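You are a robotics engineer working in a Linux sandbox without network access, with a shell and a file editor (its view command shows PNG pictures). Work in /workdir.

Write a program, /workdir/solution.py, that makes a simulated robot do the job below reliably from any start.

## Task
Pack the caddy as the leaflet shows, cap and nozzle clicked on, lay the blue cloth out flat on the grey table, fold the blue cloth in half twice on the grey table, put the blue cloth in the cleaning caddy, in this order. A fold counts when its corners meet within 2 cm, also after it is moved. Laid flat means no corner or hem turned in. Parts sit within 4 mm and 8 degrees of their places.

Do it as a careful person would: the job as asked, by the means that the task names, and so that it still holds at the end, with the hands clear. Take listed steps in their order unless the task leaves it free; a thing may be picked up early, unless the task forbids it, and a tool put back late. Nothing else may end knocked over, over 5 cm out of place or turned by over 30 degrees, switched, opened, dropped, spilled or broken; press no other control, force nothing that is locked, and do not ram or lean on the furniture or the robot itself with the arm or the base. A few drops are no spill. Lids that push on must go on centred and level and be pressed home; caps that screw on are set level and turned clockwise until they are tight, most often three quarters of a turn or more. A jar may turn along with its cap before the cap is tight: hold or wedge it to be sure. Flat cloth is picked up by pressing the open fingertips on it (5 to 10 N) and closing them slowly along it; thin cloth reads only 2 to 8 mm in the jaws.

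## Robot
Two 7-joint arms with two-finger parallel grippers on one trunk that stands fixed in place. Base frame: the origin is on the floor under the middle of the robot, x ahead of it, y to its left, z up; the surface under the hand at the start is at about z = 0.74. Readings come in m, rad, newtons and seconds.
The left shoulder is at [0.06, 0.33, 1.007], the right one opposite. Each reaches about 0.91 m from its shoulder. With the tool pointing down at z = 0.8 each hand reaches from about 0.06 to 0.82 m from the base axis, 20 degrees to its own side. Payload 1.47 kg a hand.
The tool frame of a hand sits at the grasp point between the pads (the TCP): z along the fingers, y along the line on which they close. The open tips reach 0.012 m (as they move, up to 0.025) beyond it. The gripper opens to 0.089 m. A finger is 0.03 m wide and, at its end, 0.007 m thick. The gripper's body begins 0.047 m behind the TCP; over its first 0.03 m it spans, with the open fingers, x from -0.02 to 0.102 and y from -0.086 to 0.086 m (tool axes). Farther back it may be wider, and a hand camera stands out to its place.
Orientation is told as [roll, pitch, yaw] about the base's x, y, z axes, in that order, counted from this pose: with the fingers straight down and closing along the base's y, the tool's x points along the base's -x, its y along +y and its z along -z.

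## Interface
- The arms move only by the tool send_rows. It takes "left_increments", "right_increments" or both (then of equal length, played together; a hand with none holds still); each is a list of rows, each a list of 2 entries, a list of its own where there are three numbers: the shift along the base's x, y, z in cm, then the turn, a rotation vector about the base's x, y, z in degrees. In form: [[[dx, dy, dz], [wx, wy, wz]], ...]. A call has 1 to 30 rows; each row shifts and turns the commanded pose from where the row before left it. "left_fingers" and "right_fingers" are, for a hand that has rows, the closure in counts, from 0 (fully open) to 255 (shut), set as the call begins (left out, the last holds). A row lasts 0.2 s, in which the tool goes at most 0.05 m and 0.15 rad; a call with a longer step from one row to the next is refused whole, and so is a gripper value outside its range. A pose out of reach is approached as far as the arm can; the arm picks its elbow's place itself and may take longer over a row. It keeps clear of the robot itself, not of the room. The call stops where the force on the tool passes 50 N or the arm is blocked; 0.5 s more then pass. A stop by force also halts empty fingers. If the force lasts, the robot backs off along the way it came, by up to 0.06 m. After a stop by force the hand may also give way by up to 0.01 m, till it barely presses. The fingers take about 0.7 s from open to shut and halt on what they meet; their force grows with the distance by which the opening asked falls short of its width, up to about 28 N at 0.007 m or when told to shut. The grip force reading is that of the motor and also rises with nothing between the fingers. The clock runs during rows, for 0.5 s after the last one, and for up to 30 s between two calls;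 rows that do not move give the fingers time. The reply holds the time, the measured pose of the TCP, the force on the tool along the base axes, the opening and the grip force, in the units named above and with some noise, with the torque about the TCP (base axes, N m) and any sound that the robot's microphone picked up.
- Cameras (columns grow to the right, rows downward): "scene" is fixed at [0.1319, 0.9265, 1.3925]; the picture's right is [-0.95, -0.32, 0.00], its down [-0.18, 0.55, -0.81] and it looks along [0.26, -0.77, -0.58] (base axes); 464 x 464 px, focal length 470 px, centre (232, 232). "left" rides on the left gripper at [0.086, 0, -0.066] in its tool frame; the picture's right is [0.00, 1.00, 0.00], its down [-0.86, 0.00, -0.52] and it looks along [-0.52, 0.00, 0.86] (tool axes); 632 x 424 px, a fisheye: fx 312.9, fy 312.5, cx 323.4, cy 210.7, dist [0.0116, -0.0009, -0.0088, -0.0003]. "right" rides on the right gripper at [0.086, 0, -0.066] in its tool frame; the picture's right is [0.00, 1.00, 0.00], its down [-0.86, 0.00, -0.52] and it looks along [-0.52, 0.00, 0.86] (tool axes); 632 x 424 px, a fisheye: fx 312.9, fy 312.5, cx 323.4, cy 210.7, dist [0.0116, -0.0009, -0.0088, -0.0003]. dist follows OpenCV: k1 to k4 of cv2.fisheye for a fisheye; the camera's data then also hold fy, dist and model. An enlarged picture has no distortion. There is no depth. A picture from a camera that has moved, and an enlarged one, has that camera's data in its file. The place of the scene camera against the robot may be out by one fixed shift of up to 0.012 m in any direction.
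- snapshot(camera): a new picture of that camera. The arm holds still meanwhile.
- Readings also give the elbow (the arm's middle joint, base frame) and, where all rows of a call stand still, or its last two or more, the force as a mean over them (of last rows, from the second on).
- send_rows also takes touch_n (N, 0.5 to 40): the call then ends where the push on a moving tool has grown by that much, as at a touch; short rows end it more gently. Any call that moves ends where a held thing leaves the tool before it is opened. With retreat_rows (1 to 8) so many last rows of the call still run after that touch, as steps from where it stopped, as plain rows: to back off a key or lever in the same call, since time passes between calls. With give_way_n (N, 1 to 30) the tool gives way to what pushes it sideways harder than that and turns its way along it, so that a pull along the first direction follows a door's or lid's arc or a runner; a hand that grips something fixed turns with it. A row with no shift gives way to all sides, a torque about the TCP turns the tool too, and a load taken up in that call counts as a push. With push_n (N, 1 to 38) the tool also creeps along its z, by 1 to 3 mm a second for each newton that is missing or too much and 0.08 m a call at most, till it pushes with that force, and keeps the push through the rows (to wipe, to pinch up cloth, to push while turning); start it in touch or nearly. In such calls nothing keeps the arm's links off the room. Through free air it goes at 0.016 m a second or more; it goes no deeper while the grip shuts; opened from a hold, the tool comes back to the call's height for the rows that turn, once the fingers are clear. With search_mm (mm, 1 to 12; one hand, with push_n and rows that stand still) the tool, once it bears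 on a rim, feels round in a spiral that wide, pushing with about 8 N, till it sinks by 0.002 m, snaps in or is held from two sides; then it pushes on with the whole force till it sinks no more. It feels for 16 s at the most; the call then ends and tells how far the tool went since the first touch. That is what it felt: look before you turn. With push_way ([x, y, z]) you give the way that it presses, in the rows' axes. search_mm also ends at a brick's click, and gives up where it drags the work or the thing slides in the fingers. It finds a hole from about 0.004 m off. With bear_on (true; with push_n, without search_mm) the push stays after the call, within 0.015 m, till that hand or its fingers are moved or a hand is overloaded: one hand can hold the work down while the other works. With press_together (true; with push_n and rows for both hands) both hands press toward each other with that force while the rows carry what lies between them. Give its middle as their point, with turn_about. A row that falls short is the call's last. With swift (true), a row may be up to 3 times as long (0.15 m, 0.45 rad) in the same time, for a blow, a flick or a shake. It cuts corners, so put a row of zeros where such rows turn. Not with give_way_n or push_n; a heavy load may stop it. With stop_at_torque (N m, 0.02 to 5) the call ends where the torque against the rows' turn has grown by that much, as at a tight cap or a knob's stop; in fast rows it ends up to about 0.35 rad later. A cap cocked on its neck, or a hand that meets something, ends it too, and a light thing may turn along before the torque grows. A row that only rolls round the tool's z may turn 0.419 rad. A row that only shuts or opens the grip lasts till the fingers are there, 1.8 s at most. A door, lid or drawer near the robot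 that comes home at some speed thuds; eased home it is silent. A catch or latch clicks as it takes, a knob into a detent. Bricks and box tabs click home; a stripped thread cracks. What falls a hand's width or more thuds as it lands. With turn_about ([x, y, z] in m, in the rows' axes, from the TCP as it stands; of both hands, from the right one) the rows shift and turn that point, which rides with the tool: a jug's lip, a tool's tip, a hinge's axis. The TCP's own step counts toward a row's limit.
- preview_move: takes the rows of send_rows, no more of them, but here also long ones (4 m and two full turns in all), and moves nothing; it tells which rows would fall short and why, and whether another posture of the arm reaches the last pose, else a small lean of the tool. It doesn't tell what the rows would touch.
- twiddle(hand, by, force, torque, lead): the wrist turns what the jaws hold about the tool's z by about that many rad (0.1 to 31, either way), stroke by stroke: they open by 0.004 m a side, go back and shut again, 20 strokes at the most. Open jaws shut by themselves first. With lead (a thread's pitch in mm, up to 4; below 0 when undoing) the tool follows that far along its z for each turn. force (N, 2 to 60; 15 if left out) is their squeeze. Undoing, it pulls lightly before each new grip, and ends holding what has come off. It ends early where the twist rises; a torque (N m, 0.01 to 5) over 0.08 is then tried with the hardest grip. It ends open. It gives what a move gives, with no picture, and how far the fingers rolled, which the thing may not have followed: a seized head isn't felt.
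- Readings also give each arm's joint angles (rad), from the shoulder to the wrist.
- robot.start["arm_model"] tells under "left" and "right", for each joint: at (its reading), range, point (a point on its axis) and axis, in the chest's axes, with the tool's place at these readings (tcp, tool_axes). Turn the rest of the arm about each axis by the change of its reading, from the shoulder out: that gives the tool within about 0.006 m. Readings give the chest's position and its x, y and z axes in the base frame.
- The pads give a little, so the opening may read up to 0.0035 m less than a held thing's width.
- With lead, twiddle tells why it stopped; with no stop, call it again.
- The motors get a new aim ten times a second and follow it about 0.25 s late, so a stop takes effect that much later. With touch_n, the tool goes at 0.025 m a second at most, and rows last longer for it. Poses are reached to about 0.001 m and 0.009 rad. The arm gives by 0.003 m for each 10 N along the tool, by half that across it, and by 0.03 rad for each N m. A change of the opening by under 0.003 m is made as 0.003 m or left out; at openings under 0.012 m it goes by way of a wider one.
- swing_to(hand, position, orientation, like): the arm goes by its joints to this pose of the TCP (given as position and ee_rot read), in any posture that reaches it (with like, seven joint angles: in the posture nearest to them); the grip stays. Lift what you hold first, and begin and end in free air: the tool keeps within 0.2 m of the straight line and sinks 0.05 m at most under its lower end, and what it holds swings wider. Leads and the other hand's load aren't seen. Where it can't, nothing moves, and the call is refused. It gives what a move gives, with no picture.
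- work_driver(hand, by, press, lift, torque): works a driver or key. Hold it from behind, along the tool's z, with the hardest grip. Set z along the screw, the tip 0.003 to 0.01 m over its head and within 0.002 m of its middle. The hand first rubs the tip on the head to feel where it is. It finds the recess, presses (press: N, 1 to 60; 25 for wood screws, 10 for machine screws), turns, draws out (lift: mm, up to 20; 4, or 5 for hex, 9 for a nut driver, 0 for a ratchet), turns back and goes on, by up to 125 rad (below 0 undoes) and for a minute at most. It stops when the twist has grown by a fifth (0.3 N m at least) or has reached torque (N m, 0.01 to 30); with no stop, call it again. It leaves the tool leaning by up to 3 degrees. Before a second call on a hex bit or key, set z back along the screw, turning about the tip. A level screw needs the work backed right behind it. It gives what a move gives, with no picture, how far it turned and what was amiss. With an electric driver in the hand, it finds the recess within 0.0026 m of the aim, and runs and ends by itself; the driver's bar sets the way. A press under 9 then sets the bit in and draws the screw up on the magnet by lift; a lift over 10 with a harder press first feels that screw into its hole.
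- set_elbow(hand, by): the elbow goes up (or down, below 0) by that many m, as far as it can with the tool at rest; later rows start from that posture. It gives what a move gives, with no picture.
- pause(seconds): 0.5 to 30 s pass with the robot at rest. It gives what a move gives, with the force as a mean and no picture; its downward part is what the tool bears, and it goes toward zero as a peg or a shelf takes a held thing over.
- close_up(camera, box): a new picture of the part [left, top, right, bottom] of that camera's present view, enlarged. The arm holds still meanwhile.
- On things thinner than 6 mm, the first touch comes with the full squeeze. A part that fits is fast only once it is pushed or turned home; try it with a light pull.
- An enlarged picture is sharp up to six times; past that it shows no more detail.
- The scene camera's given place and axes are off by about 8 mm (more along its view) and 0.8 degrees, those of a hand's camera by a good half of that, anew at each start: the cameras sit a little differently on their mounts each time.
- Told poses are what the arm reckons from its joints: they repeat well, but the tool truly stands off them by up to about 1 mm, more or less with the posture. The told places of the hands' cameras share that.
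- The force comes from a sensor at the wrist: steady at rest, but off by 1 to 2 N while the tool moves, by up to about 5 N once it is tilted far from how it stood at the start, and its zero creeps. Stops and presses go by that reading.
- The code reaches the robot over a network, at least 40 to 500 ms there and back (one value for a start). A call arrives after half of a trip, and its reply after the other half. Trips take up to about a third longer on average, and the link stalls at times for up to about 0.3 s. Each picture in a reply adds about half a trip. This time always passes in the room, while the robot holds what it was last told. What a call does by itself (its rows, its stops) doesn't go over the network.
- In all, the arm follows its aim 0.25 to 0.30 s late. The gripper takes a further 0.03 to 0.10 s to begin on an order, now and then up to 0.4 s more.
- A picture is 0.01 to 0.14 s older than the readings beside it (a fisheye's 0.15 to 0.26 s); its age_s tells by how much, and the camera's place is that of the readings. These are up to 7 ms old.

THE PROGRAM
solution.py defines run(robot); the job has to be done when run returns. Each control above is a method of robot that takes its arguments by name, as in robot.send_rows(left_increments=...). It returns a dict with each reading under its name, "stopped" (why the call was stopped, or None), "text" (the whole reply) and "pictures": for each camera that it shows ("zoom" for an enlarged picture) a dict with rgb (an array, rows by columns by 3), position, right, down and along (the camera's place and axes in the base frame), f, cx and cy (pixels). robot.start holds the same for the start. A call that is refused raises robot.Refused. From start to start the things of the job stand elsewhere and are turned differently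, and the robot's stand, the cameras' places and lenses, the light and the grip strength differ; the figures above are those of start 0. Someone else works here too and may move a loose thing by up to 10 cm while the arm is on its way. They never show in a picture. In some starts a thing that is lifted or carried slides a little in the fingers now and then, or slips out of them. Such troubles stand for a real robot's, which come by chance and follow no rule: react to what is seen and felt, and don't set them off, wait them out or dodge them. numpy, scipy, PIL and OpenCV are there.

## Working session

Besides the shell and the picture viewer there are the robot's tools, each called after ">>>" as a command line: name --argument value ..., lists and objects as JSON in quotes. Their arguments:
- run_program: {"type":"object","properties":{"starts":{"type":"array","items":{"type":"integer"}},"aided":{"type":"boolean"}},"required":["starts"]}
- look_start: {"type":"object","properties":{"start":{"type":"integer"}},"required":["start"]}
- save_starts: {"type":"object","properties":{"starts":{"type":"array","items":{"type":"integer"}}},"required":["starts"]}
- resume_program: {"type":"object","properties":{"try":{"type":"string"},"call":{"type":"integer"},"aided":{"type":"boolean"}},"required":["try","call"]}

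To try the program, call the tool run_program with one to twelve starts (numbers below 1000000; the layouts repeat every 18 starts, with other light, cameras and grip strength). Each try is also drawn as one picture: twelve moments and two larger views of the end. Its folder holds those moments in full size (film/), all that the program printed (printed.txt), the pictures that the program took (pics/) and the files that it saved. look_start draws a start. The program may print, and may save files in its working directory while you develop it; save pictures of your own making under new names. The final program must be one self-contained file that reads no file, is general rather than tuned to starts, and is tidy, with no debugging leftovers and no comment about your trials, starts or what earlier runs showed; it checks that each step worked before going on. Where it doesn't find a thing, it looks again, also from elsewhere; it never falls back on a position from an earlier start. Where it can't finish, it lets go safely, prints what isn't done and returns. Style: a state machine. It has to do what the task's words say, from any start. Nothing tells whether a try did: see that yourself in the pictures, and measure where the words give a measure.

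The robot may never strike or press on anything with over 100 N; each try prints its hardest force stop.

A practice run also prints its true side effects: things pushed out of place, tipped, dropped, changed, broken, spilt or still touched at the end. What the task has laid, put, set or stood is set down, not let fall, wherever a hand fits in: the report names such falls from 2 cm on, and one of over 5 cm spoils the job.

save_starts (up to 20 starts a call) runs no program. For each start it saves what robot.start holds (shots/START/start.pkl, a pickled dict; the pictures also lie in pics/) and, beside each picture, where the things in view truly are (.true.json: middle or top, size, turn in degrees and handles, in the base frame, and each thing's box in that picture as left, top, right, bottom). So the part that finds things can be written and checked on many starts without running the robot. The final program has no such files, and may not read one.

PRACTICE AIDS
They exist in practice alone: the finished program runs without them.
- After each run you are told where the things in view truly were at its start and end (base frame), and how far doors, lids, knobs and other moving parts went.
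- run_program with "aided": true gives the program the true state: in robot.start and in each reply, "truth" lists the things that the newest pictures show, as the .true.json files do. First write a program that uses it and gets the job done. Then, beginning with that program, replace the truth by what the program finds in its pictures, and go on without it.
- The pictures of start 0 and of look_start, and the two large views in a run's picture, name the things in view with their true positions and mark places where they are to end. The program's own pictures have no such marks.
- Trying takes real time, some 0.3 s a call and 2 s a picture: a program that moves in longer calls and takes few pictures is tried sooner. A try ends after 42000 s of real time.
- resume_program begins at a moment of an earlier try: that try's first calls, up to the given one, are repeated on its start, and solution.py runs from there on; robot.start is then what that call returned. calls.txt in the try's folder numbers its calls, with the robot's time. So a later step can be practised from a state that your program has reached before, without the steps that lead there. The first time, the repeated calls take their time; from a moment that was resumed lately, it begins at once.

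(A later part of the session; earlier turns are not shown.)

```bash
cd /workdir && cat src/g_pack.py
```

```text
# ---------------------------------------------------------------- moving about

class GiveUp(Exception):
    """The job can't be finished; the message says why."""


def overhead(x, y, z=1.16):
    """The pose that has the hand's camera look straight down on that point."""
    R = tool_axes(0.0, np.radians(31))
    return np.array([x, y, z]) - R @ [0.086, 0, -0.066], R


def is_low(R):
    """Whether a hand turned like that sees what is before it at a grazing angle."""
    return R[2, 2] > -0.62 or R[2, 0] < -0.3


SIDE = {"left": 1, "right": -1}
PARKED = {hand: (np.array([0.25, 0.64 * side, 1.02]), tool_axes(0.6 * side)) for hand, side in SIDE.items()}
LOOKOUTS = [(0.42, 0.33), (0.58, 0.2), (0.34, 0.0), (0.42, -0.4), (0.58, -0.15), (0.34, 0.47), (0.52, 0.5), (0.5, -0.58)]


class Worker:
    """What every stage of the job needs: safe travel, looking round, and a count of attempts."""

    def __init__(self, robot):
        self.body = Body(robot)
        self.cameras = Cameras(self.body)
        self.room = Room([arm.shoulder for arm in self.body.arms.values()])
        self.attempts = Counter()

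    def attempt(self, what, limit):
        self.attempts[what] += 1
        if self.attempts[what] > limit:
            raise GiveUp(f"could not {what}")
        return self.attempts[what]

    def route(self, hand, p, R, obstacles, load=None, headroom=0.02):
        """Poses from here to there, raised wherever the hand or its load would pass too close over something."""
        way = [self.body.pose(hand)] + self.body.way_round(hand, p, R, 12)
        places, turns = (np.array(column) for column in zip(*way))
        points = np.concatenate(hand_shape(0.03, max(self.body.gap(hand), 0.03) if load is not None else FULL_GAP))
        points = points if load is None else np.r_[points, load]
        lifts = np.maximum(headroom - obstacles.clearance(places, turns, points, 0.02), 0)
        lifts = np.max([np.roll(np.pad(lifts, 1), by) for by in (-1, 0, 1)], axis=0)[1:-1]
        return list(zip(places + lifts[:, None] * UP, turns)) + [(p, R)]

    def change_posture(self, hand, p, R):
        """Lifts the hand well clear and swings the arm into its usual posture on the way to a pose."""
        def aloft(p, R):
            places = np.linspace(at_height(p, 1.02), [0.42, 0.25 * SIDE[hand], 1.02], 6)
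            arm = self.body.arms[hand]
            return places[np.minimum(arm.slack(arm.postures(places, np.array([R] * 6))), 0.25).argmax()], R

        here, turned = self.body.pose(hand)
        if here[2] < 1.0:
            self.body.follow(self.body.through({hand: [(at_height(here, max(here[2], 0.93)), None), aloft(here, turned)]}))
        self.body.swing(hand, *aloft(p, R))

    def path_to(self, hand, p, R, obstacles, load):
        path = self.body.rows_along(hand, self.route(hand, p, R, obstacles, load)) + [(p, R)] * 2
        if self.body.keeps_posture(hand, path):
            return path
        self.change_posture(hand, p, R)
        return self.body.rows_along(hand, self.route(hand, p, R, obstacles, load)) + [(p, R)] * 2

    def travel(self, goals, load=None, but=(), gaps=None):
        """Takes hands to poses clear of everything known, and tells whether they got there."""
        goals = {hand: goal for hand, goal in goals.items() if not self.body.is_at(hand, *goal)}
        if goals:
            obstacles = Obstacles(self.room.heights(but))
            paths = {hand: self.path_to(hand, *goal, obstacles, load) for hand, goal in goals.items()}
            if self.body.follow(paths, gaps)["stopped"]:
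                return False
        for hand, goal in goals.items():
            if not self.body.is_at(hand, *goal, 0.005) and self.body.is_at(hand, *goal, 0.03):
                self.body.move(hand, *goal)
        return all(self.body.is_at(hand, *goal, 0.005) for hand, goal in goals.items())

    def park(self, hand):
        if not self.body.is_at(hand, *PARKED[hand], 0.03):
            self.travel({hand: PARKED[hand]}, gaps={hand: FULL_GAP})

    def look_down_on(self, x, y):
        hand = "left" if y >= 0 else "right"
        if SIDE[hand] * self.body.at(other(hand))[1] > -0.3 or abs(y) < 0.1:
            self.park(other(hand))
        self.travel({hand: overhead(x, y)}, gaps={hand: FULL_GAP})
        return self.cameras.look(hand)

    def see_slab(self, slab, view):
        """Finds the caddy or the board anew in a wide view; what is packed in the caddy moves with it."""
        rough = spot_slab(slab, view, self.room)
        laid = fit_slab(rough, view, self.room.hides(view))
        if rough.score > 0.45 and laid.score > 0.55:
            self.room.lay(laid)
        return rough.score > 0.45 and laid.score > 0.55

    def see_parts(self, view):
        """Notes where the loose parts are, and gives all their sightings."""
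        found = [matches[0] for matches in sightings(set(PARTS) - self.room.packed, view, self.room)]
        for placed in sorted(found, key=lambda placed: merit(placed) - self.room.doubt(placed)):
            if merit(placed) - self.room.doubt(placed) > 0.3:
                self.room.parts[placed.part] = placed
        return found


# ---------------------------------------------------------------- packing the caddy

class Packer(Worker):
    """The states that take the five parts to their places, in the leaflet's order."""

    def __init__(self, robot):
        super().__init__(robot)
        self.part = self.trip = self.held = None
        self.failed, self.false_leads, self.clicked = [], [], False

    def look_round(self):
        """Learns how the cameras sit and finds the caddy, the board, the parts and the cloth."""
        self.travel({hand: overhead(0.57, 0.22 * side) for hand, side in SIDE.items()}, gaps=dict.fromkeys(HANDS, FULL_GAP))
        far = {hand: self.cameras.calibrate(hand)[0] for hand in HANDS}
        self.travel({"left": overhead(*LOOKOUTS[0]), "right": overhead(*LOOKOUTS[3])})
        near = {hand: self.cameras.look(hand) for hand in HANDS}
        for slab, hand in ((CADDY, "right"), (BOARD, "left")):
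            any(self.see_slab(slab, view) for view in (near[hand], far[hand], far[other(hand)]))
        for view in (*near.values(), *far.values()):
            self.room.see_cloth(view)
        self.see_parts(far["left"])
        self.see_parts(near["left"])
        return self.next_part if CADDY in self.room.slabs else self.find_caddy

    def find_caddy(self):
        x, y = LOOKOUTS[(2 + self.attempt("find the caddy", 6)) % len(LOOKOUTS)]
        return self.next_part if self.see_slab(CADDY, self.look_down_on(x, y)) else self.find_caddy

    def next_part(self):
        part = next((part for part in PARTS if part not in self.room.packed), None)
        if part is not self.part:
            self.part, self.failed, self.false_leads = part, [], []
        if part is None:
            return self.after_packing
        return self.reach_for_part if part is SPRAY and part in self.room.parts else self.find_part

    def find_part(self):
        """Looks from above, first near where the part was last seen and then from elsewhere."""
        last = self.room.parts.get(self.part)
        near = np.array(LOOKOUTS[0]) if last is None else last.centre[:2]
        self.attempt(f"find the {self.part.name}", 8)

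        def promise(placed):
            return merit(placed) - 0.2 * sum(np.linalg.norm((placed.centre - lead)[:2]) < 0.02 for lead in self.false_leads)

        for x, y in sorted(LOOKOUTS, key=lambda lookout: np.linalg.norm(lookout - near)):
            view = self.look_down_on(x, y)
            self.see_slab(BOARD if y > 0 else CADDY, view)
            self.room.see_cloth(view)
            leads = [placed for placed in self.see_parts(view) if placed.part is self.part and promise(placed) > 0.33]
            if leads:
                self.room.parts[self.part] = max(
                    leads, key=lambda placed: promise(placed) - min(np.linalg.norm(placed.centre[:2] - near), 0.3))
                return self.reach_for_part
        self.false_leads = []
        return self.find_part

    def see_seated(self, view):
        """The part at its place in the caddy, if that is what the picture shows."""
        seat = seat_of(self.part, self.room)
        laid = fit_slab(self.room.slabs[CADDY], view, self.room.hides(view) | seat.cover(view))
        if laid.score > 0.55:
            self.room.lay(laid)
        seen = fit_outline(seat_of(self.part, self.room), view, np.eye(3) / 0.003, np.eye(3)[:2] / 0.02,
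                           floor=CADDY_TOP + 0.003)
        return seen if seen.score > 0.4 and self.is_seated(seen) else None

    def see_part(self, hand, expected):
        """The exact place of the part, looked for where it should be and then in the whole view."""
        for points in (expected.rings(), None):
            view = self.cameras.look(hand, points, 0.025)
            if np.linalg.norm(expected.centre - seat_of(self.part, self.room).centre) < 0.045:
                seen = self.see_seated(view)
                if seen is not None:
                    return seen
            rivals = {self.part, CAP} if self.part is SPRAY else {self.part}
            leads = [m for m in sightings(rivals, view, self.room, expected.centre) if m[0].part is self.part]
            leads = leads[:3] + [by_edges(expected, view)] * (points is not None)
            places = [(pin_down(matches, view, self.room), matches[0].score) for matches in leads if matches]
            best, _ = max(places, key=lambda pair: pair[0].score + 1.5 * pair[1], default=(None, 0))
            if best is not None and best.score > self.part.fair_fit:
                self.see_surroundings(view, best)
                return best if points is not None else replace(best, score=0.0)
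        return None

    def see_surroundings(self, view, seen):
        """Sets right what a close view of a part shows of the board and of the other loose parts."""
        if BOARD in self.room.slabs:
            laid = fit_slab(self.room.slabs[BOARD], view, seen.cover(view))
            if laid.score > 0.5:
                self.room.lay(laid)
        for part in set(self.room.parts) - self.room.packed - {seen.part}:
            if ruled_out(self.room.parts[part], view, seen):
                del self.room.parts[part]

    def plan(self):
        patience = 1 - min(self.attempts[f"move the {self.part.name} on"], 3) / 3
        return Planner(self.body, self.room, self.part, self.failed).plan(self.room.parts[self.part], patience)

    def reach_for_part(self):
        """Brings a hand before the part and has a close look; goes on when the plan still holds after it."""
        self.attempt(f"reach the {self.part.name}", 16)
        expected, trip = self.room.parts[self.part], self.plan()
        if trip is None:
            hand = "left" if expected.centre[1] > 0 else "right"
            goal = self.viewpoint(hand, expected.centre)
        else:
            hand, goal = trip.hand, (stand_off(trip.pick.p, trip.pick.R), trip.pick.R)
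        self.park(other(hand))
        if not self.travel({hand: goal}, gaps={hand: FULL_GAP}) and trip is not None:
            self.failed.append((hand, trip.pick.p, trip.pick.R))
            return self.reach_for_part
        seen = self.see_part(hand, expected)
        if seen is None:
            self.false_leads.append(expected.centre)
            self.failed += [(hand, trip.pick.p, trip.pick.R)] if trip else []
            return self.find_part
        self.room.parts[self.part] = seen
        if self.is_seated(seen):
            return self.note_packed
        self.trip = self.plan()
        if self.trip is None:
            return self.make_room if seen.score else self.reach_for_part
        pick = self.trip.pick
        ready = seen.score and self.trip.hand == hand and self.body.is_at(hand, stand_off(pick.p, pick.R), pick.R, 0.035)
        return self.grasp_part if ready else self.reach_for_part

    def viewpoint(self, hand, point):
        """An easy pose from which the hand's camera has that point near the middle of its picture."""
        arm = self.body.arms[hand]
        R = np.array([tool_axes(azimuth, lean) for azimuth in np.arange(12) * np.pi / 6 for lean in (0.15, 0.5)])
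        p = at_height(point, max(point[2], TABLE + 0.03)) - 0.12 * R[..., 2]
        q = arm.postures(p, R)
        effort = np.nan_to_num(np.abs(q - self.body.joints(hand)).sum(1))
        best = np.argmax(np.minimum(arm.slack(q), 0.4) - 0.02 * effort)
        return p[best], R[best]

    def make_room(self):
        """Pushes the board a little away from a part that lies too close to it for a finger."""
        placed, board = self.room.parts[self.part], self.room.slabs.get(BOARD)
        self.attempt(f"get at the {self.part.name}", 3)
        beside = board is not None and (np.abs(board.own(placed.centre)[:2]) < BOARD.outline[2, :2] + 0.05).all()
        if not beside or placed.centre[2] - placed.part.rise(placed.axis) > TABLE + 0.006:
            return self.find_part
        x, y, _ = board.own(placed.centre)
        obstacles, arm = Obstacles(self.room.heights()), self.body.arms["left"]
        ways = list(product((-1, 1), (0.025, 0.05), (0, np.pi)))
        along = np.array([y + way * (placed.part.length / 2 + apart) for way, apart, _ in ways])
        p = np.array([at_height(board.place([np.sign(x) * 0.056, own, 0]), TABLE + 0.032) for own in along])
        R = np.array([tool_axes(board.yaw + np.pi / 2 + flip) for _, _, flip in ways])
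        clear = obstacles.clearance(p, R, np.concatenate(hand_shape(0, 0)), 0.0025) > 0
        merit = np.minimum(arm.slack(arm.postures(p, R)), 0.3) - np.abs(along - y) + clear - 5 * np.abs(along) ** 2
        p, R, push = p[merit.argmax()], R[merit.argmax()], -np.sign(x) * heading(board.yaw)
        self.park("right")
        self.travel({"left": (p + 0.035 * UP, R)}, gaps={"left": 0})
        if not self.body.move("left", p, R, step=0.005, touch_n=4)["stopped"]:
            self.body.move("left", p + 0.026 * push, R, step=0.005, touch_n=15)
        self.body.follow(self.body.through({"left": [(p, R), (p + 0.06 * UP, R)]}))
        return self.find_part

    def is_seated(self, placed):
        seat = seat_of(placed.part, self.room)
        return np.linalg.norm(placed.centre - seat.centre) < 0.005 and angle(placed.axis, seat.axis) < 0.12

    def holds_part(self):
        width = self.trip.grip.width(self.part)
        return 0.7 * width < self.body.gap(self.trip.hand) < width + 0.003

    def grasp_part(self):
        hand, pick, placed = self.trip.hand, self.trip.pick, self.room.parts[self.part]
        self.attempt(f"pick up the {self.part.name}", 9)
        before = pick.p - 0.03 * pick.R[:, 2]
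        self.body.follow(self.body.through({hand: [(stand_off(pick.p, pick.R), pick.R), (before, None)]}, 0.015),
                         {hand: pick.opening})
        self.body.move(hand, pick.p, pick.R, step=0.005, touch_n=4)
        if self.body.is_at(hand, pick.p, pick.R, 0.0025):
            self.body.still([hand], 1, {hand: 0})
            if self.holds_part():
                p, R = self.body.pose(hand)
                self.held = Placed(self.part, (placed.centre - p) @ R * [1, 0, 1], unit(placed.axis @ R * [1, 0, 1]))
                return self.carry_part
        self.failed.append((hand, pick.p, pick.R))
        self.let_go(hand, pick.opening)
        return self.reach_for_part

    def let_go(self, hand, opening):
        p, R = self.body.pose(hand)
        self.body.still([hand], 1, {hand: opening})
        self.body.follow(self.body.through({hand: [(p - 0.03 * R[:, 2], R), (stand_off(p, R, 0.01), R)]}, 0.015))

    def in_hand(self):
        p, R = self.body.pose(self.trip.hand)
        return Placed(self.part, p + R @ self.held.centre, R @ self.held.axis)

    def pose_for(self, target, R):
        """The tool pose, turned as little as may be from R, that has the held part at the target."""
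        axis = R @ self.held.axis
        R = turn(unit(np.cross(axis, target.axis)) * angle(axis, target.axis)) @ R
        return target.centre - R @ self.held.centre, R

    def carry_to(self, p, R):
        return self.travel({self.trip.hand: (p, R)}, self.held.rings(8).reshape(-1, 3), but=(self.part,))

    def carry_part(self):
        """Takes the part before its seat or over its stopover; a low hand first has a look at the seat from above."""
        trip, hand = self.trip, self.trip.hand
        self.attempt(f"carry the {self.part.name}", 14)
        if trip.final and is_low(trip.place.R):
            R = tool_axes(azimuth_of(np.cross(UP, trip.place.R[:, 1])), 0.35)
            mouth = trip.target.at(ENTRY[self.part])
            arrived = self.carry_to(mouth - R @ [0.05, 0, 0.12], R)
            if arrived and self.holds_part() and not self.see_seat(self.cameras.look(hand, mouth, 0.075)):
                return self.find_seat
        target = seat_of(self.part, self.room) if trip.final else trip.target
        p, R = self.pose_for(target, trip.place.R)
        goal = stand_off(p, R, ENTRY[self.part] + 0.02) if trip.final else p + 0.03 * UP
        arrived = self.holds_part() and self.carry_to(goal, R)
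        if not self.holds_part():
            return self.part_dropped
        if not arrived:
            self.failed.append((hand, trip.place.p, trip.place.R))
            return self.replan_carry
        return self.aim_part if trip.final else self.set_part_down

    def replan_carry(self):
        """Finds another end for the trip; a part that won't go in is put down, to be taken afresh."""
        to_seat = self.attempts[f"seat the {self.part.name}"] % 3 != 2 and self.base_is_packed()
        trip = Planner(self.body, self.room, self.part, self.failed).onward(self.trip, to_seat)
        if trip is None:
            raise GiveUp(f"found nowhere to put the {self.part.name}")
        self.trip = trip
        return self.carry_part

    def base_is_packed(self):
        return self.part not in BASES or BASES[self.part][0] in self.room.packed

    def part_dropped(self):
        self.room.parts[self.part] = Placed(self.part, at_height(self.in_hand().centre, TABLE + self.part.radius), heading(0))
        self.false_leads, self.held = [], None
        return self.find_part

    def feel_down(self, hand, p, R):
        """Lowers the hand towards a pose till it meets something, and tells how far above the pose that was."""
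        self.body.move(hand, p - 0.002 * UP, R, step=0.003, touch_n=3)
        return self.body.at(hand)[2] - p[2]

    def press(self, hand, force, rows, **options):
        """Bears down with that force, and notes the click of a part that goes home."""
        reply = self.body.still([hand], rows, push_n=force, push_way=[0, 0, -1], **options)
        self.clicked |= any(sound in reply["text"] for sound in ("snap", "click"))

    def set_part_down(self):
        hand, target = self.trip.hand, self.trip.target
        self.attempts[f"move the {self.part.name} on"] += 1
        p, R = self.pose_for(target, self.trip.place.R)
        self.body.move(hand, p + 0.012 * UP, R, step=0.01)
        if self.feel_down(hand, p, R) < -0.0015:
            self.press(hand, 2, 2)
        self.release()
        return self.reach_for_part if self.base_is_packed() else self.next_part

    def release(self):
        self.room.parts[self.part], self.held = self.in_hand(), None
        self.let_go(self.trip.hand, self.trip.place.opening)

    def see_held(self, view):
        """Finds how the part sits in the fingers by now: it can only have slid and turned along the pads."""
        (p, R), expected = view.tool, self.in_hand()
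        turns = np.array([R[:, 1] / 0.002, np.cross(expected.axis, R[:, 1]) / 0.015])
        seen = fit_outline(expected, view, R.T / [[0.0015], [0.0002], [0.0015]], turns)
        if seen.score > 0.45:
            self.held = Placed(self.part, (seen.centre - p) @ R, seen.axis @ R)
        return seen

    def see_seat(self, view):
        """Finds the caddy, or the bottle that takes the part, where it was expected."""
        hidden = self.room.hides(view) | self.in_hand().cover(view)
        laid = fit_slab(self.room.slabs[CADDY], view, hidden)
        if laid.score > 0.55:
            self.room.lay(laid)
        if self.part not in BASES:
            return laid.score > 0.55
        base = fit_outline(self.room.parts[BASES[self.part][0]], view, UP[None] / 0.0005, np.eye(3)[:2] / 0.01,
                           floor=CADDY_TOP + 0.003, hidden=self.in_hand().cover(view))
        if base.score > 0.5:
            self.room.parts[base.part] = base
        return base.score > 0.5 or laid.score > 0.55 and shows_shoulder(base, view)

    def aim_part(self):
        """Looks at the part in the hand and at its seat, which may have been moved meanwhile."""
        hand, seat = self.trip.hand, seat_of(self.part, self.room)
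        view = self.cameras.look(hand, np.concatenate([seat.rings(), self.in_hand().rings()]), 0.035)
        self.see_held(view)
        return self.seat_part if is_low(view.tool[1]) or self.see_seat(view) else self.find_seat

    def find_seat(self):
        """Looks for the caddy from high up; a bottle that has left it is no longer counted as packed."""
        hand = self.trip.hand
        self.attempt(f"see where the {self.part.name} goes", 6)
        self.carry_to(*overhead(*self.room.slabs[CADDY].centre[:2], 1.2))
        view = self.cameras.look(hand)
        if self.see_slab(CADDY, view) and self.part in BASES and not shows_shoulder(self.room.parts[BASES[self.part][0]], view):
            self.room.packed.discard(BASES[self.part][0])
        return self.replan_carry if self.holds_part() else self.part_dropped

    def seat_part(self):
        """Feels the part into its place, searching round where it lands on the rim, and presses a push fit home."""
        hand, seat, entry = self.trip.hand, seat_of(self.part, self.room), ENTRY[self.part]
        tries, pushed_on = self.attempt(f"seat the {self.part.name}", 7), self.part in BASES
        p, R = self.pose_for(seat, self.trip.place.R)
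        above = p + (entry + 0.004) * UP
        self.body.follow(self.body.through({hand: [(above + 0.008 * UP, R), (above, None), (above, None)]}, 0.02))
        if not self.holds_part():
            return self.part_dropped

        def on_rim():
            return not self.clicked and self.body.at(hand)[2] - p[2] > 0.7 * entry

        self.clicked = False
        met = self.feel_down(hand, p, R) > -0.0012 or not pushed_on
        if met and self.part is NOZZLE:
            self.push_home(hand)
        if met and on_rim():
            self.press(hand, 36 if pushed_on else 8, 3, search_mm=5)
        if met and pushed_on:
            self.push_home(hand)
        elif met and self.body.at(hand)[2] - p[2] > 0.0015:
            self.press(hand, 5, 2)
        if not met or on_rim():
            self.body.move(hand, above + 0.015 * UP, R, step=0.01)
            self.failed += [(hand, self.trip.place.p, self.trip.place.R)] * (tries > 1)
            return self.find_seat
        self.release()
        return self.check_seat

    def push_home(self, hand):
        """Pushes hard unless the part has clicked already, and takes the load off again."""
        if not self.clicked:
            self.press(hand, 37, 6)
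        if self.body.force(hand)[2] > 5:
            self.press(hand, 2, 2)

    def check_seat(self):
        hand, seat = self.trip.hand, seat_of(self.part, self.room)
        self.body.still([hand], 1, {hand: FULL_GAP})
        seen = self.see_seated(self.cameras.look(hand, seat.rings(), 0.04))
        if seen is None:
            return self.reach_for_part
        self.room.parts[self.part] = seen
        return self.note_packed

    def note_packed(self):
        if self.part in BASES and not self.clicked:
            return self.press_home
        self.room.packed.add(self.part)
        self.clicked = False
        return self.next_part

    def press_home(self):
        """Presses on the top of a part that hasn't clicked yet with one of the shut fingers."""
        hand, placed, arm = "right", self.room.parts[self.part], self.body.arms["right"]
        self.attempt(f"click the {self.part.name} on", 3)
        R = np.array([tool_axes(azimuth) for azimuth in np.arange(12) * np.pi / 6])
        p = placed.at(self.part.length) + tip_length(0) * UP + 0.0035 * R[..., 1] * (self.part is NOZZLE)
        q = arm.postures(p, R)
        best = np.argmax(np.minimum(arm.slack(q), 0.4) - 0.03 * np.nan_to_num(np.abs(q - self.body.joints(hand)).sum(1)))
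        p, R = p[best], R[best]
        self.park("left")
        self.body.move(hand, self.body.at(hand) + 0.02 * UP)
        if self.travel({hand: (p + 0.03 * UP, R)}, gaps={hand: 0}):
            self.body.move(hand, p + 0.008 * UP, R, step=0.01)
            if self.feel_down(hand, p - 0.003 * UP, R) > 0:
                self.press(hand, 38, 5)
                self.clicked = True
        self.body.move(hand, p + 0.04 * UP, R, step=0.02)
        self.trip = replace(self.trip, hand=hand)
        return self.check_seat
```

```bash
cd /workdir; ls exp t; cat exp/lib8.py
```

```text
exp:
d1.py
e1.py
e10.py
e11.py
e2.py
e3.py
e4.py
e5.py
e6.py
e7.py
e8.py
e9.py
lib10.py
lib11.py
lib8.py
p1.py
r1.py
r2.py
r3.py
r4.py
rlib.py

t:
a_base_v1.txt
c1.pkl
c10.pkl
c11.pkl
c12.pkl
c14.pkl
c16.pkl
c2.pkl
c4.pkl
c5.pkl
c6.pkl
c8.pkl
c9.pkl
c_parts_v1.txt
cal1.py
col.py
e1.py
e2.py
ed.py
fin1.py
fin2.py
free.py
j7.py
jq.py
lay.py
ld.py
mkroom.py
o1.py
o2.py
o3.py
o4.py
ov.py
pl.py
pl2.py
pl3.py
prof.py
pv.py
q1.py
q2.py
q3.py
q4.py
q5.py
q6.py
q7.py
q8.py
q9.py
room0.pkl
room1.pkl
room10.pkl
room11.pkl
room12.pkl
room13.pkl
room14.pkl
room15.pkl
room16.pkl
room17.pkl
room2.pkl
room3.pkl
room4.pkl
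room5.pkl
room6.pkl
room7.pkl
room8.pkl
room9.pkl
sim.py
tp.py
vw.py
x.py
EDGE={0:(-80,-20),2:(-70,-5),3:(-60,-20),6:(-55,-10),7:(-78,-15),9:(-92,-22),10:(-105,-5),11:(-50,0),12:(-55,5),15:(-92,-25),16:(-60,5),17:(-75,-5)}
YC={0:-.08,2:.02,3:-.04,6:-.03,7:-.06,9:-.03,10:-.1,11:-.07,12:-.02,15:-.04,16:-.03,17:-.1}
SG={'left':1,'right':-1}; X=np.array([1.,0,0]); Y=np.array([0,1.,0])
IN={'left':tool_axes(-np.pi/2),'right':tool_axes(np.pi/2)}; OUT={'left':IN['right'],'right':IN['left']}
B=[None]
def corners(tag):
    t=truth('blue cloth'); C=np.array(t['own_corners'])
    say('   ',tag,t['own_corners'],'open',t['lies_open'],'top',t['top_z']); return C
def spread(C): return round(1000*max(np.linalg.norm((p-q)[:2]) for p in C for q in C))
def go(routes,step=.048,gaps=None,**k): return B[0].follow(B[0].through(routes,step),gaps,**k)
def press(hs,up=0,n=7):
    b=B[0]
    go({h:[(at_height(b.at(h),.7755+up),None)] for h in hs},0.03)
    go({h:[(at_height(b.at(h),.7675+up),None)]*3 for h in hs},push_n=n); show(b,'pressed',hs)
def pinch(hs,up=0,plain=False):
    b=B[0]; press(hs,up)
    if plain: go({h:[(b.at(h)+[0,0,.0005],None)]*2 for h in hs},gaps={h:0 for h in hs})
    else: b.still(hs,2,{h:0 for h in hs},push_n=7)
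    show(b,'shut',hs)
def plough(hs,out,g,steps,up=0):
    """out: outward direction; inner finger stays"""
    b=B[0]; press(hs,up)
    for k in range(1,steps):
        go({h:[(b.at(h)-out*g/steps/2,None)] for h in hs},gaps={h:g*(1-k/steps) for h in hs},push_n=7); show(b,'step',hs)
    b.still(hs,2,{h:0 for h in hs},push_n=7); show(b,'shut',hs)
def rel(hs,pts,d,step=.03,gaps=None):
    b=B[0]; go({h:[(at_height(b.at(h)+t*d,z),None) for t,z in pts] for h in hs},step,gaps)
def let_go(hs,d,run=.05,gap=.05):
    b=B[0]; go({h:[(b.at(h)+run*d,None),(b.at(h)+run*d+[0,0,.03],None)] for h in hs},.025,{h:gap for h in hs})
def leaning(R,out,deg): return turn(np.cross(UP,out)*np.radians(deg))@R
def lay_flat(robot):
    b=B[0]=Body(robot); s=START%18
    for h,y in(('left',.17),('right',-.22)): b.swing(h,np.array([.42,y,1.0]),tool_axes(0))
    a3,a2=np.radians(EDGE[s]); R={'left':tool_axes(a3),'right':tool_axes(a2)}
    hs=HANDS; C=np.array(truth('blue cloth',robot.start)['own_corners'])
    for g,f in((.04,.005),(.05,.01),(.06,.01)):
        inn=g/2-f
        P={'left':C[3]+.018*heading(a3)+inn*heading(a3-np.pi/2),'right':C[2]+.018*heading(a2)+inn*heading(a2+np.pi/2)}
        go({h:b.crossing(h,at_height(P[h],.83),R[h]) for h in hs},gaps={h:g for h in hs})
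        pinch(hs,plain=True); hs=[h for h in hs if b.gap(h)<.0005]
        if not hs: break
        go({h:[(b.at(h)+[0,0,.04],None)] for h in hs},gaps={h:.03 for h in hs}); C=corners('retry')
    yc=YC[s]
    go({h:[(b.at(h)+[0,0,.05],None),([.34,yc+SG[h]*.135,1.12],IN[h])] for h in HANDS},gaps={h:0 for h in HANDS}); show(b,'lifted')
    go({h:[([.34,yc+SG[h]*.175,1.12],None)] for h in HANDS},touch_n=2); show(b,'stretched'); corners('hang')
    if min(b.gap(h) for h in HANDS)<0.0003: raise Exception('dropped')
    w=(b.at('left')[1]-b.at('right')[1])/2-.002; xf=.595
    go({h:[([x,yc+SG[h]*w,z],None) for x,z in [(.23,1.12),(.24,1.085),(.29,1.045),(xf-.04,.82),(xf,.804)]] for h in HANDS},.035)
    let_go(HANDS,X)
    C=corners('FLAT'); say('sides',[round(float(np.linalg.norm(C[i]-C[(i+1)%4])),3) for i in range(4)])
    return b,yc,C
def best_line(C):
    """fold line that brings 0 on 3 and 1 on 2"""
    M=C.mean(0); e0=unit(at_height((C[1]+C[2])-(C[0]+C[3]),0))
    def res(p):
        e=heading(azimuth_of(e0)+p[0]); n=np.cross(UP,e); m=M+p[1]*n
        f=lambda q:q-2*((q-m)@n)*n
        return np.r_[(f(C[0])-C[3])[:2],(f(C[1])-C[2])[:2]]
    p=least_squares(res,[0,0]).x; e=heading(azimuth_of(e0)+p[0]); return M+p[1]*np.cross(UP,e),e
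def fold1(yc,C,d,ls=1.,gap=.04,x0=None):
    b=B[0]; L,Rr=(C[0]+C[3])/2,(C[1]+C[2])/2; m,e=best_line(C); n=np.cross(UP,e)
    L=L-ls*((L-m)@n)*n; Rr=Rr-ls*((Rr-m)@n)*n; e=unit(at_height(Rr-L,0))
    P={'left':L+.018*e,'right':Rr-.018*e}; R={'left':tool_axes(azimuth_of(e)),'right':tool_axes(azimuth_of(-e))}
    go({h:[(at_height(P[h],.82),R[h])] for h in HANDS},gaps={h:gap for h in HANDS}); pinch(HANDS,plain=True); corners('pinched')
    w=np.linalg.norm(b.at('left')-b.at('right'))/2; x0=x0 or (.27 if d>0 else .52)
    go({h:[(at_height(b.at(h),.94),None),([x0,yc+SG[h]*w,.945],IN[h])] for h in HANDS},.03,{h:0 for h in HANDS}); corners('hang')
    rel(HANDS,[(.01,.925),(.03,.905),(.16,.80),(.20,.79)],d*X,.025)
    let_go(HANDS,d*X)
    C=corners('FOLD1'); say('miss1',1000*(C[3]-C[0])[:2],1000*(C[2]-C[1])[:2]); return C
def tray_of(robot):
    cad=np.array(truth('cleaning caddy',robot.start)['centre']); tray=np.array([t for t in robot.start['truth'] if t['name']=='cleaning caddy' and 'top' in t][0]['top'])
    return tray,unit(at_height(cad-tray,0))
def look(h,c,az,half=110):
    b=B[0]; go({h:b.crossing(h,at_height(c-.02*heading(az),.90),tool_axes(az))},gaps={h:.088}); zoom(b,h,c,half)
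def m2_lay(hs,d,z=0.):
    rel(hs,[(.10,.905+z),(.16,.85+z),(.205,.80+z),(.23,.79+z)],d,.025)
def in_line(n,P,R,g):
    b=B[0]
    go({h:[(at_height(b.at(h),.90),None)]+b.crossing(h,[P[h][0],b.at(h)[1]+SG[h]*.03,.92],R[h]) for h in HANDS},gaps={h:g for h in HANDS})
    go({h:[(at_height(P[h],.88),R[h]),(at_height(P[h],.80),None)] for h in HANDS})
def carry(robot,diag,cg,depth=.006):
    b=B[0]; h='right'; C=corners('before carry')
    tray,holes=tray_of(robot); side=np.cross(UP,holes); m=C.mean(0)
    P=m-diag*(cg/2-depth-.015); best=None; arm=b.arms[h]
    for s1 in(1,-1):
        for s2 in(1,-1):
            d=unit(-holes+s2*side); a0=azimuth_of(s1*diag); a1=a0+azimuth_of(d)-azimuth_of(diag)
            R0,R1=tool_axes(a0),tool_axes(a1)
            score=min(arm.ease(at_height(P,.77),R0),arm.ease(at_height(tray-.15*d,1.0),R1),arm.ease(at_height(tray+.14*d,.8),R1))
            if score>0: score=min(score,.3)-.05*abs(arm.posture(at_height(P,.9),R0)[6]-arm.posture(at_height(tray,.9),R1)[6])+1
            if best is None or score>best[0]: best=(score,R0,R1,d,a0)
    score,R0,R1,d,a0=best; say('entry',d,score)
    go({h:b.crossing(h,at_height(P,.85),R0)},gaps={h:cg}); go({h:[(at_height(P,.81),None)]})
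    pinch([h],-.004); corners('pinched')
    go({h:[(b.at(h)+[0,0,.03],None),(at_height(b.at(h)-.08*diag,.91),None),(at_height(b.at(h)-.12*diag,1.04),None)]},.03,{h:0}); show(b,'up',[h]); corners('up')
    go({h:b.crossing(h,at_height(tray-.16*d,1.04),R1)},.035)
    go({h:[(at_height(tray+t*d,z),None) for t,z in[(-.16,1.0),(-.13,.975),(-.07,.94),(.07,.825),(.10,.808)]]},.025); show(b,'in',[h]); corners('in')
    let_go([h],d,.03,.055); go({h:[(b.at(h)+[0,0,.10],None)]})
    go({h:[(at_height(tray,.96),None)]},gaps={h:.088}); zoom(b,h,tray,190)
    C=corners('END'); say('spread3',spread(C),'centre',np.array(truth('blue cloth')['centre'])-tray)
```

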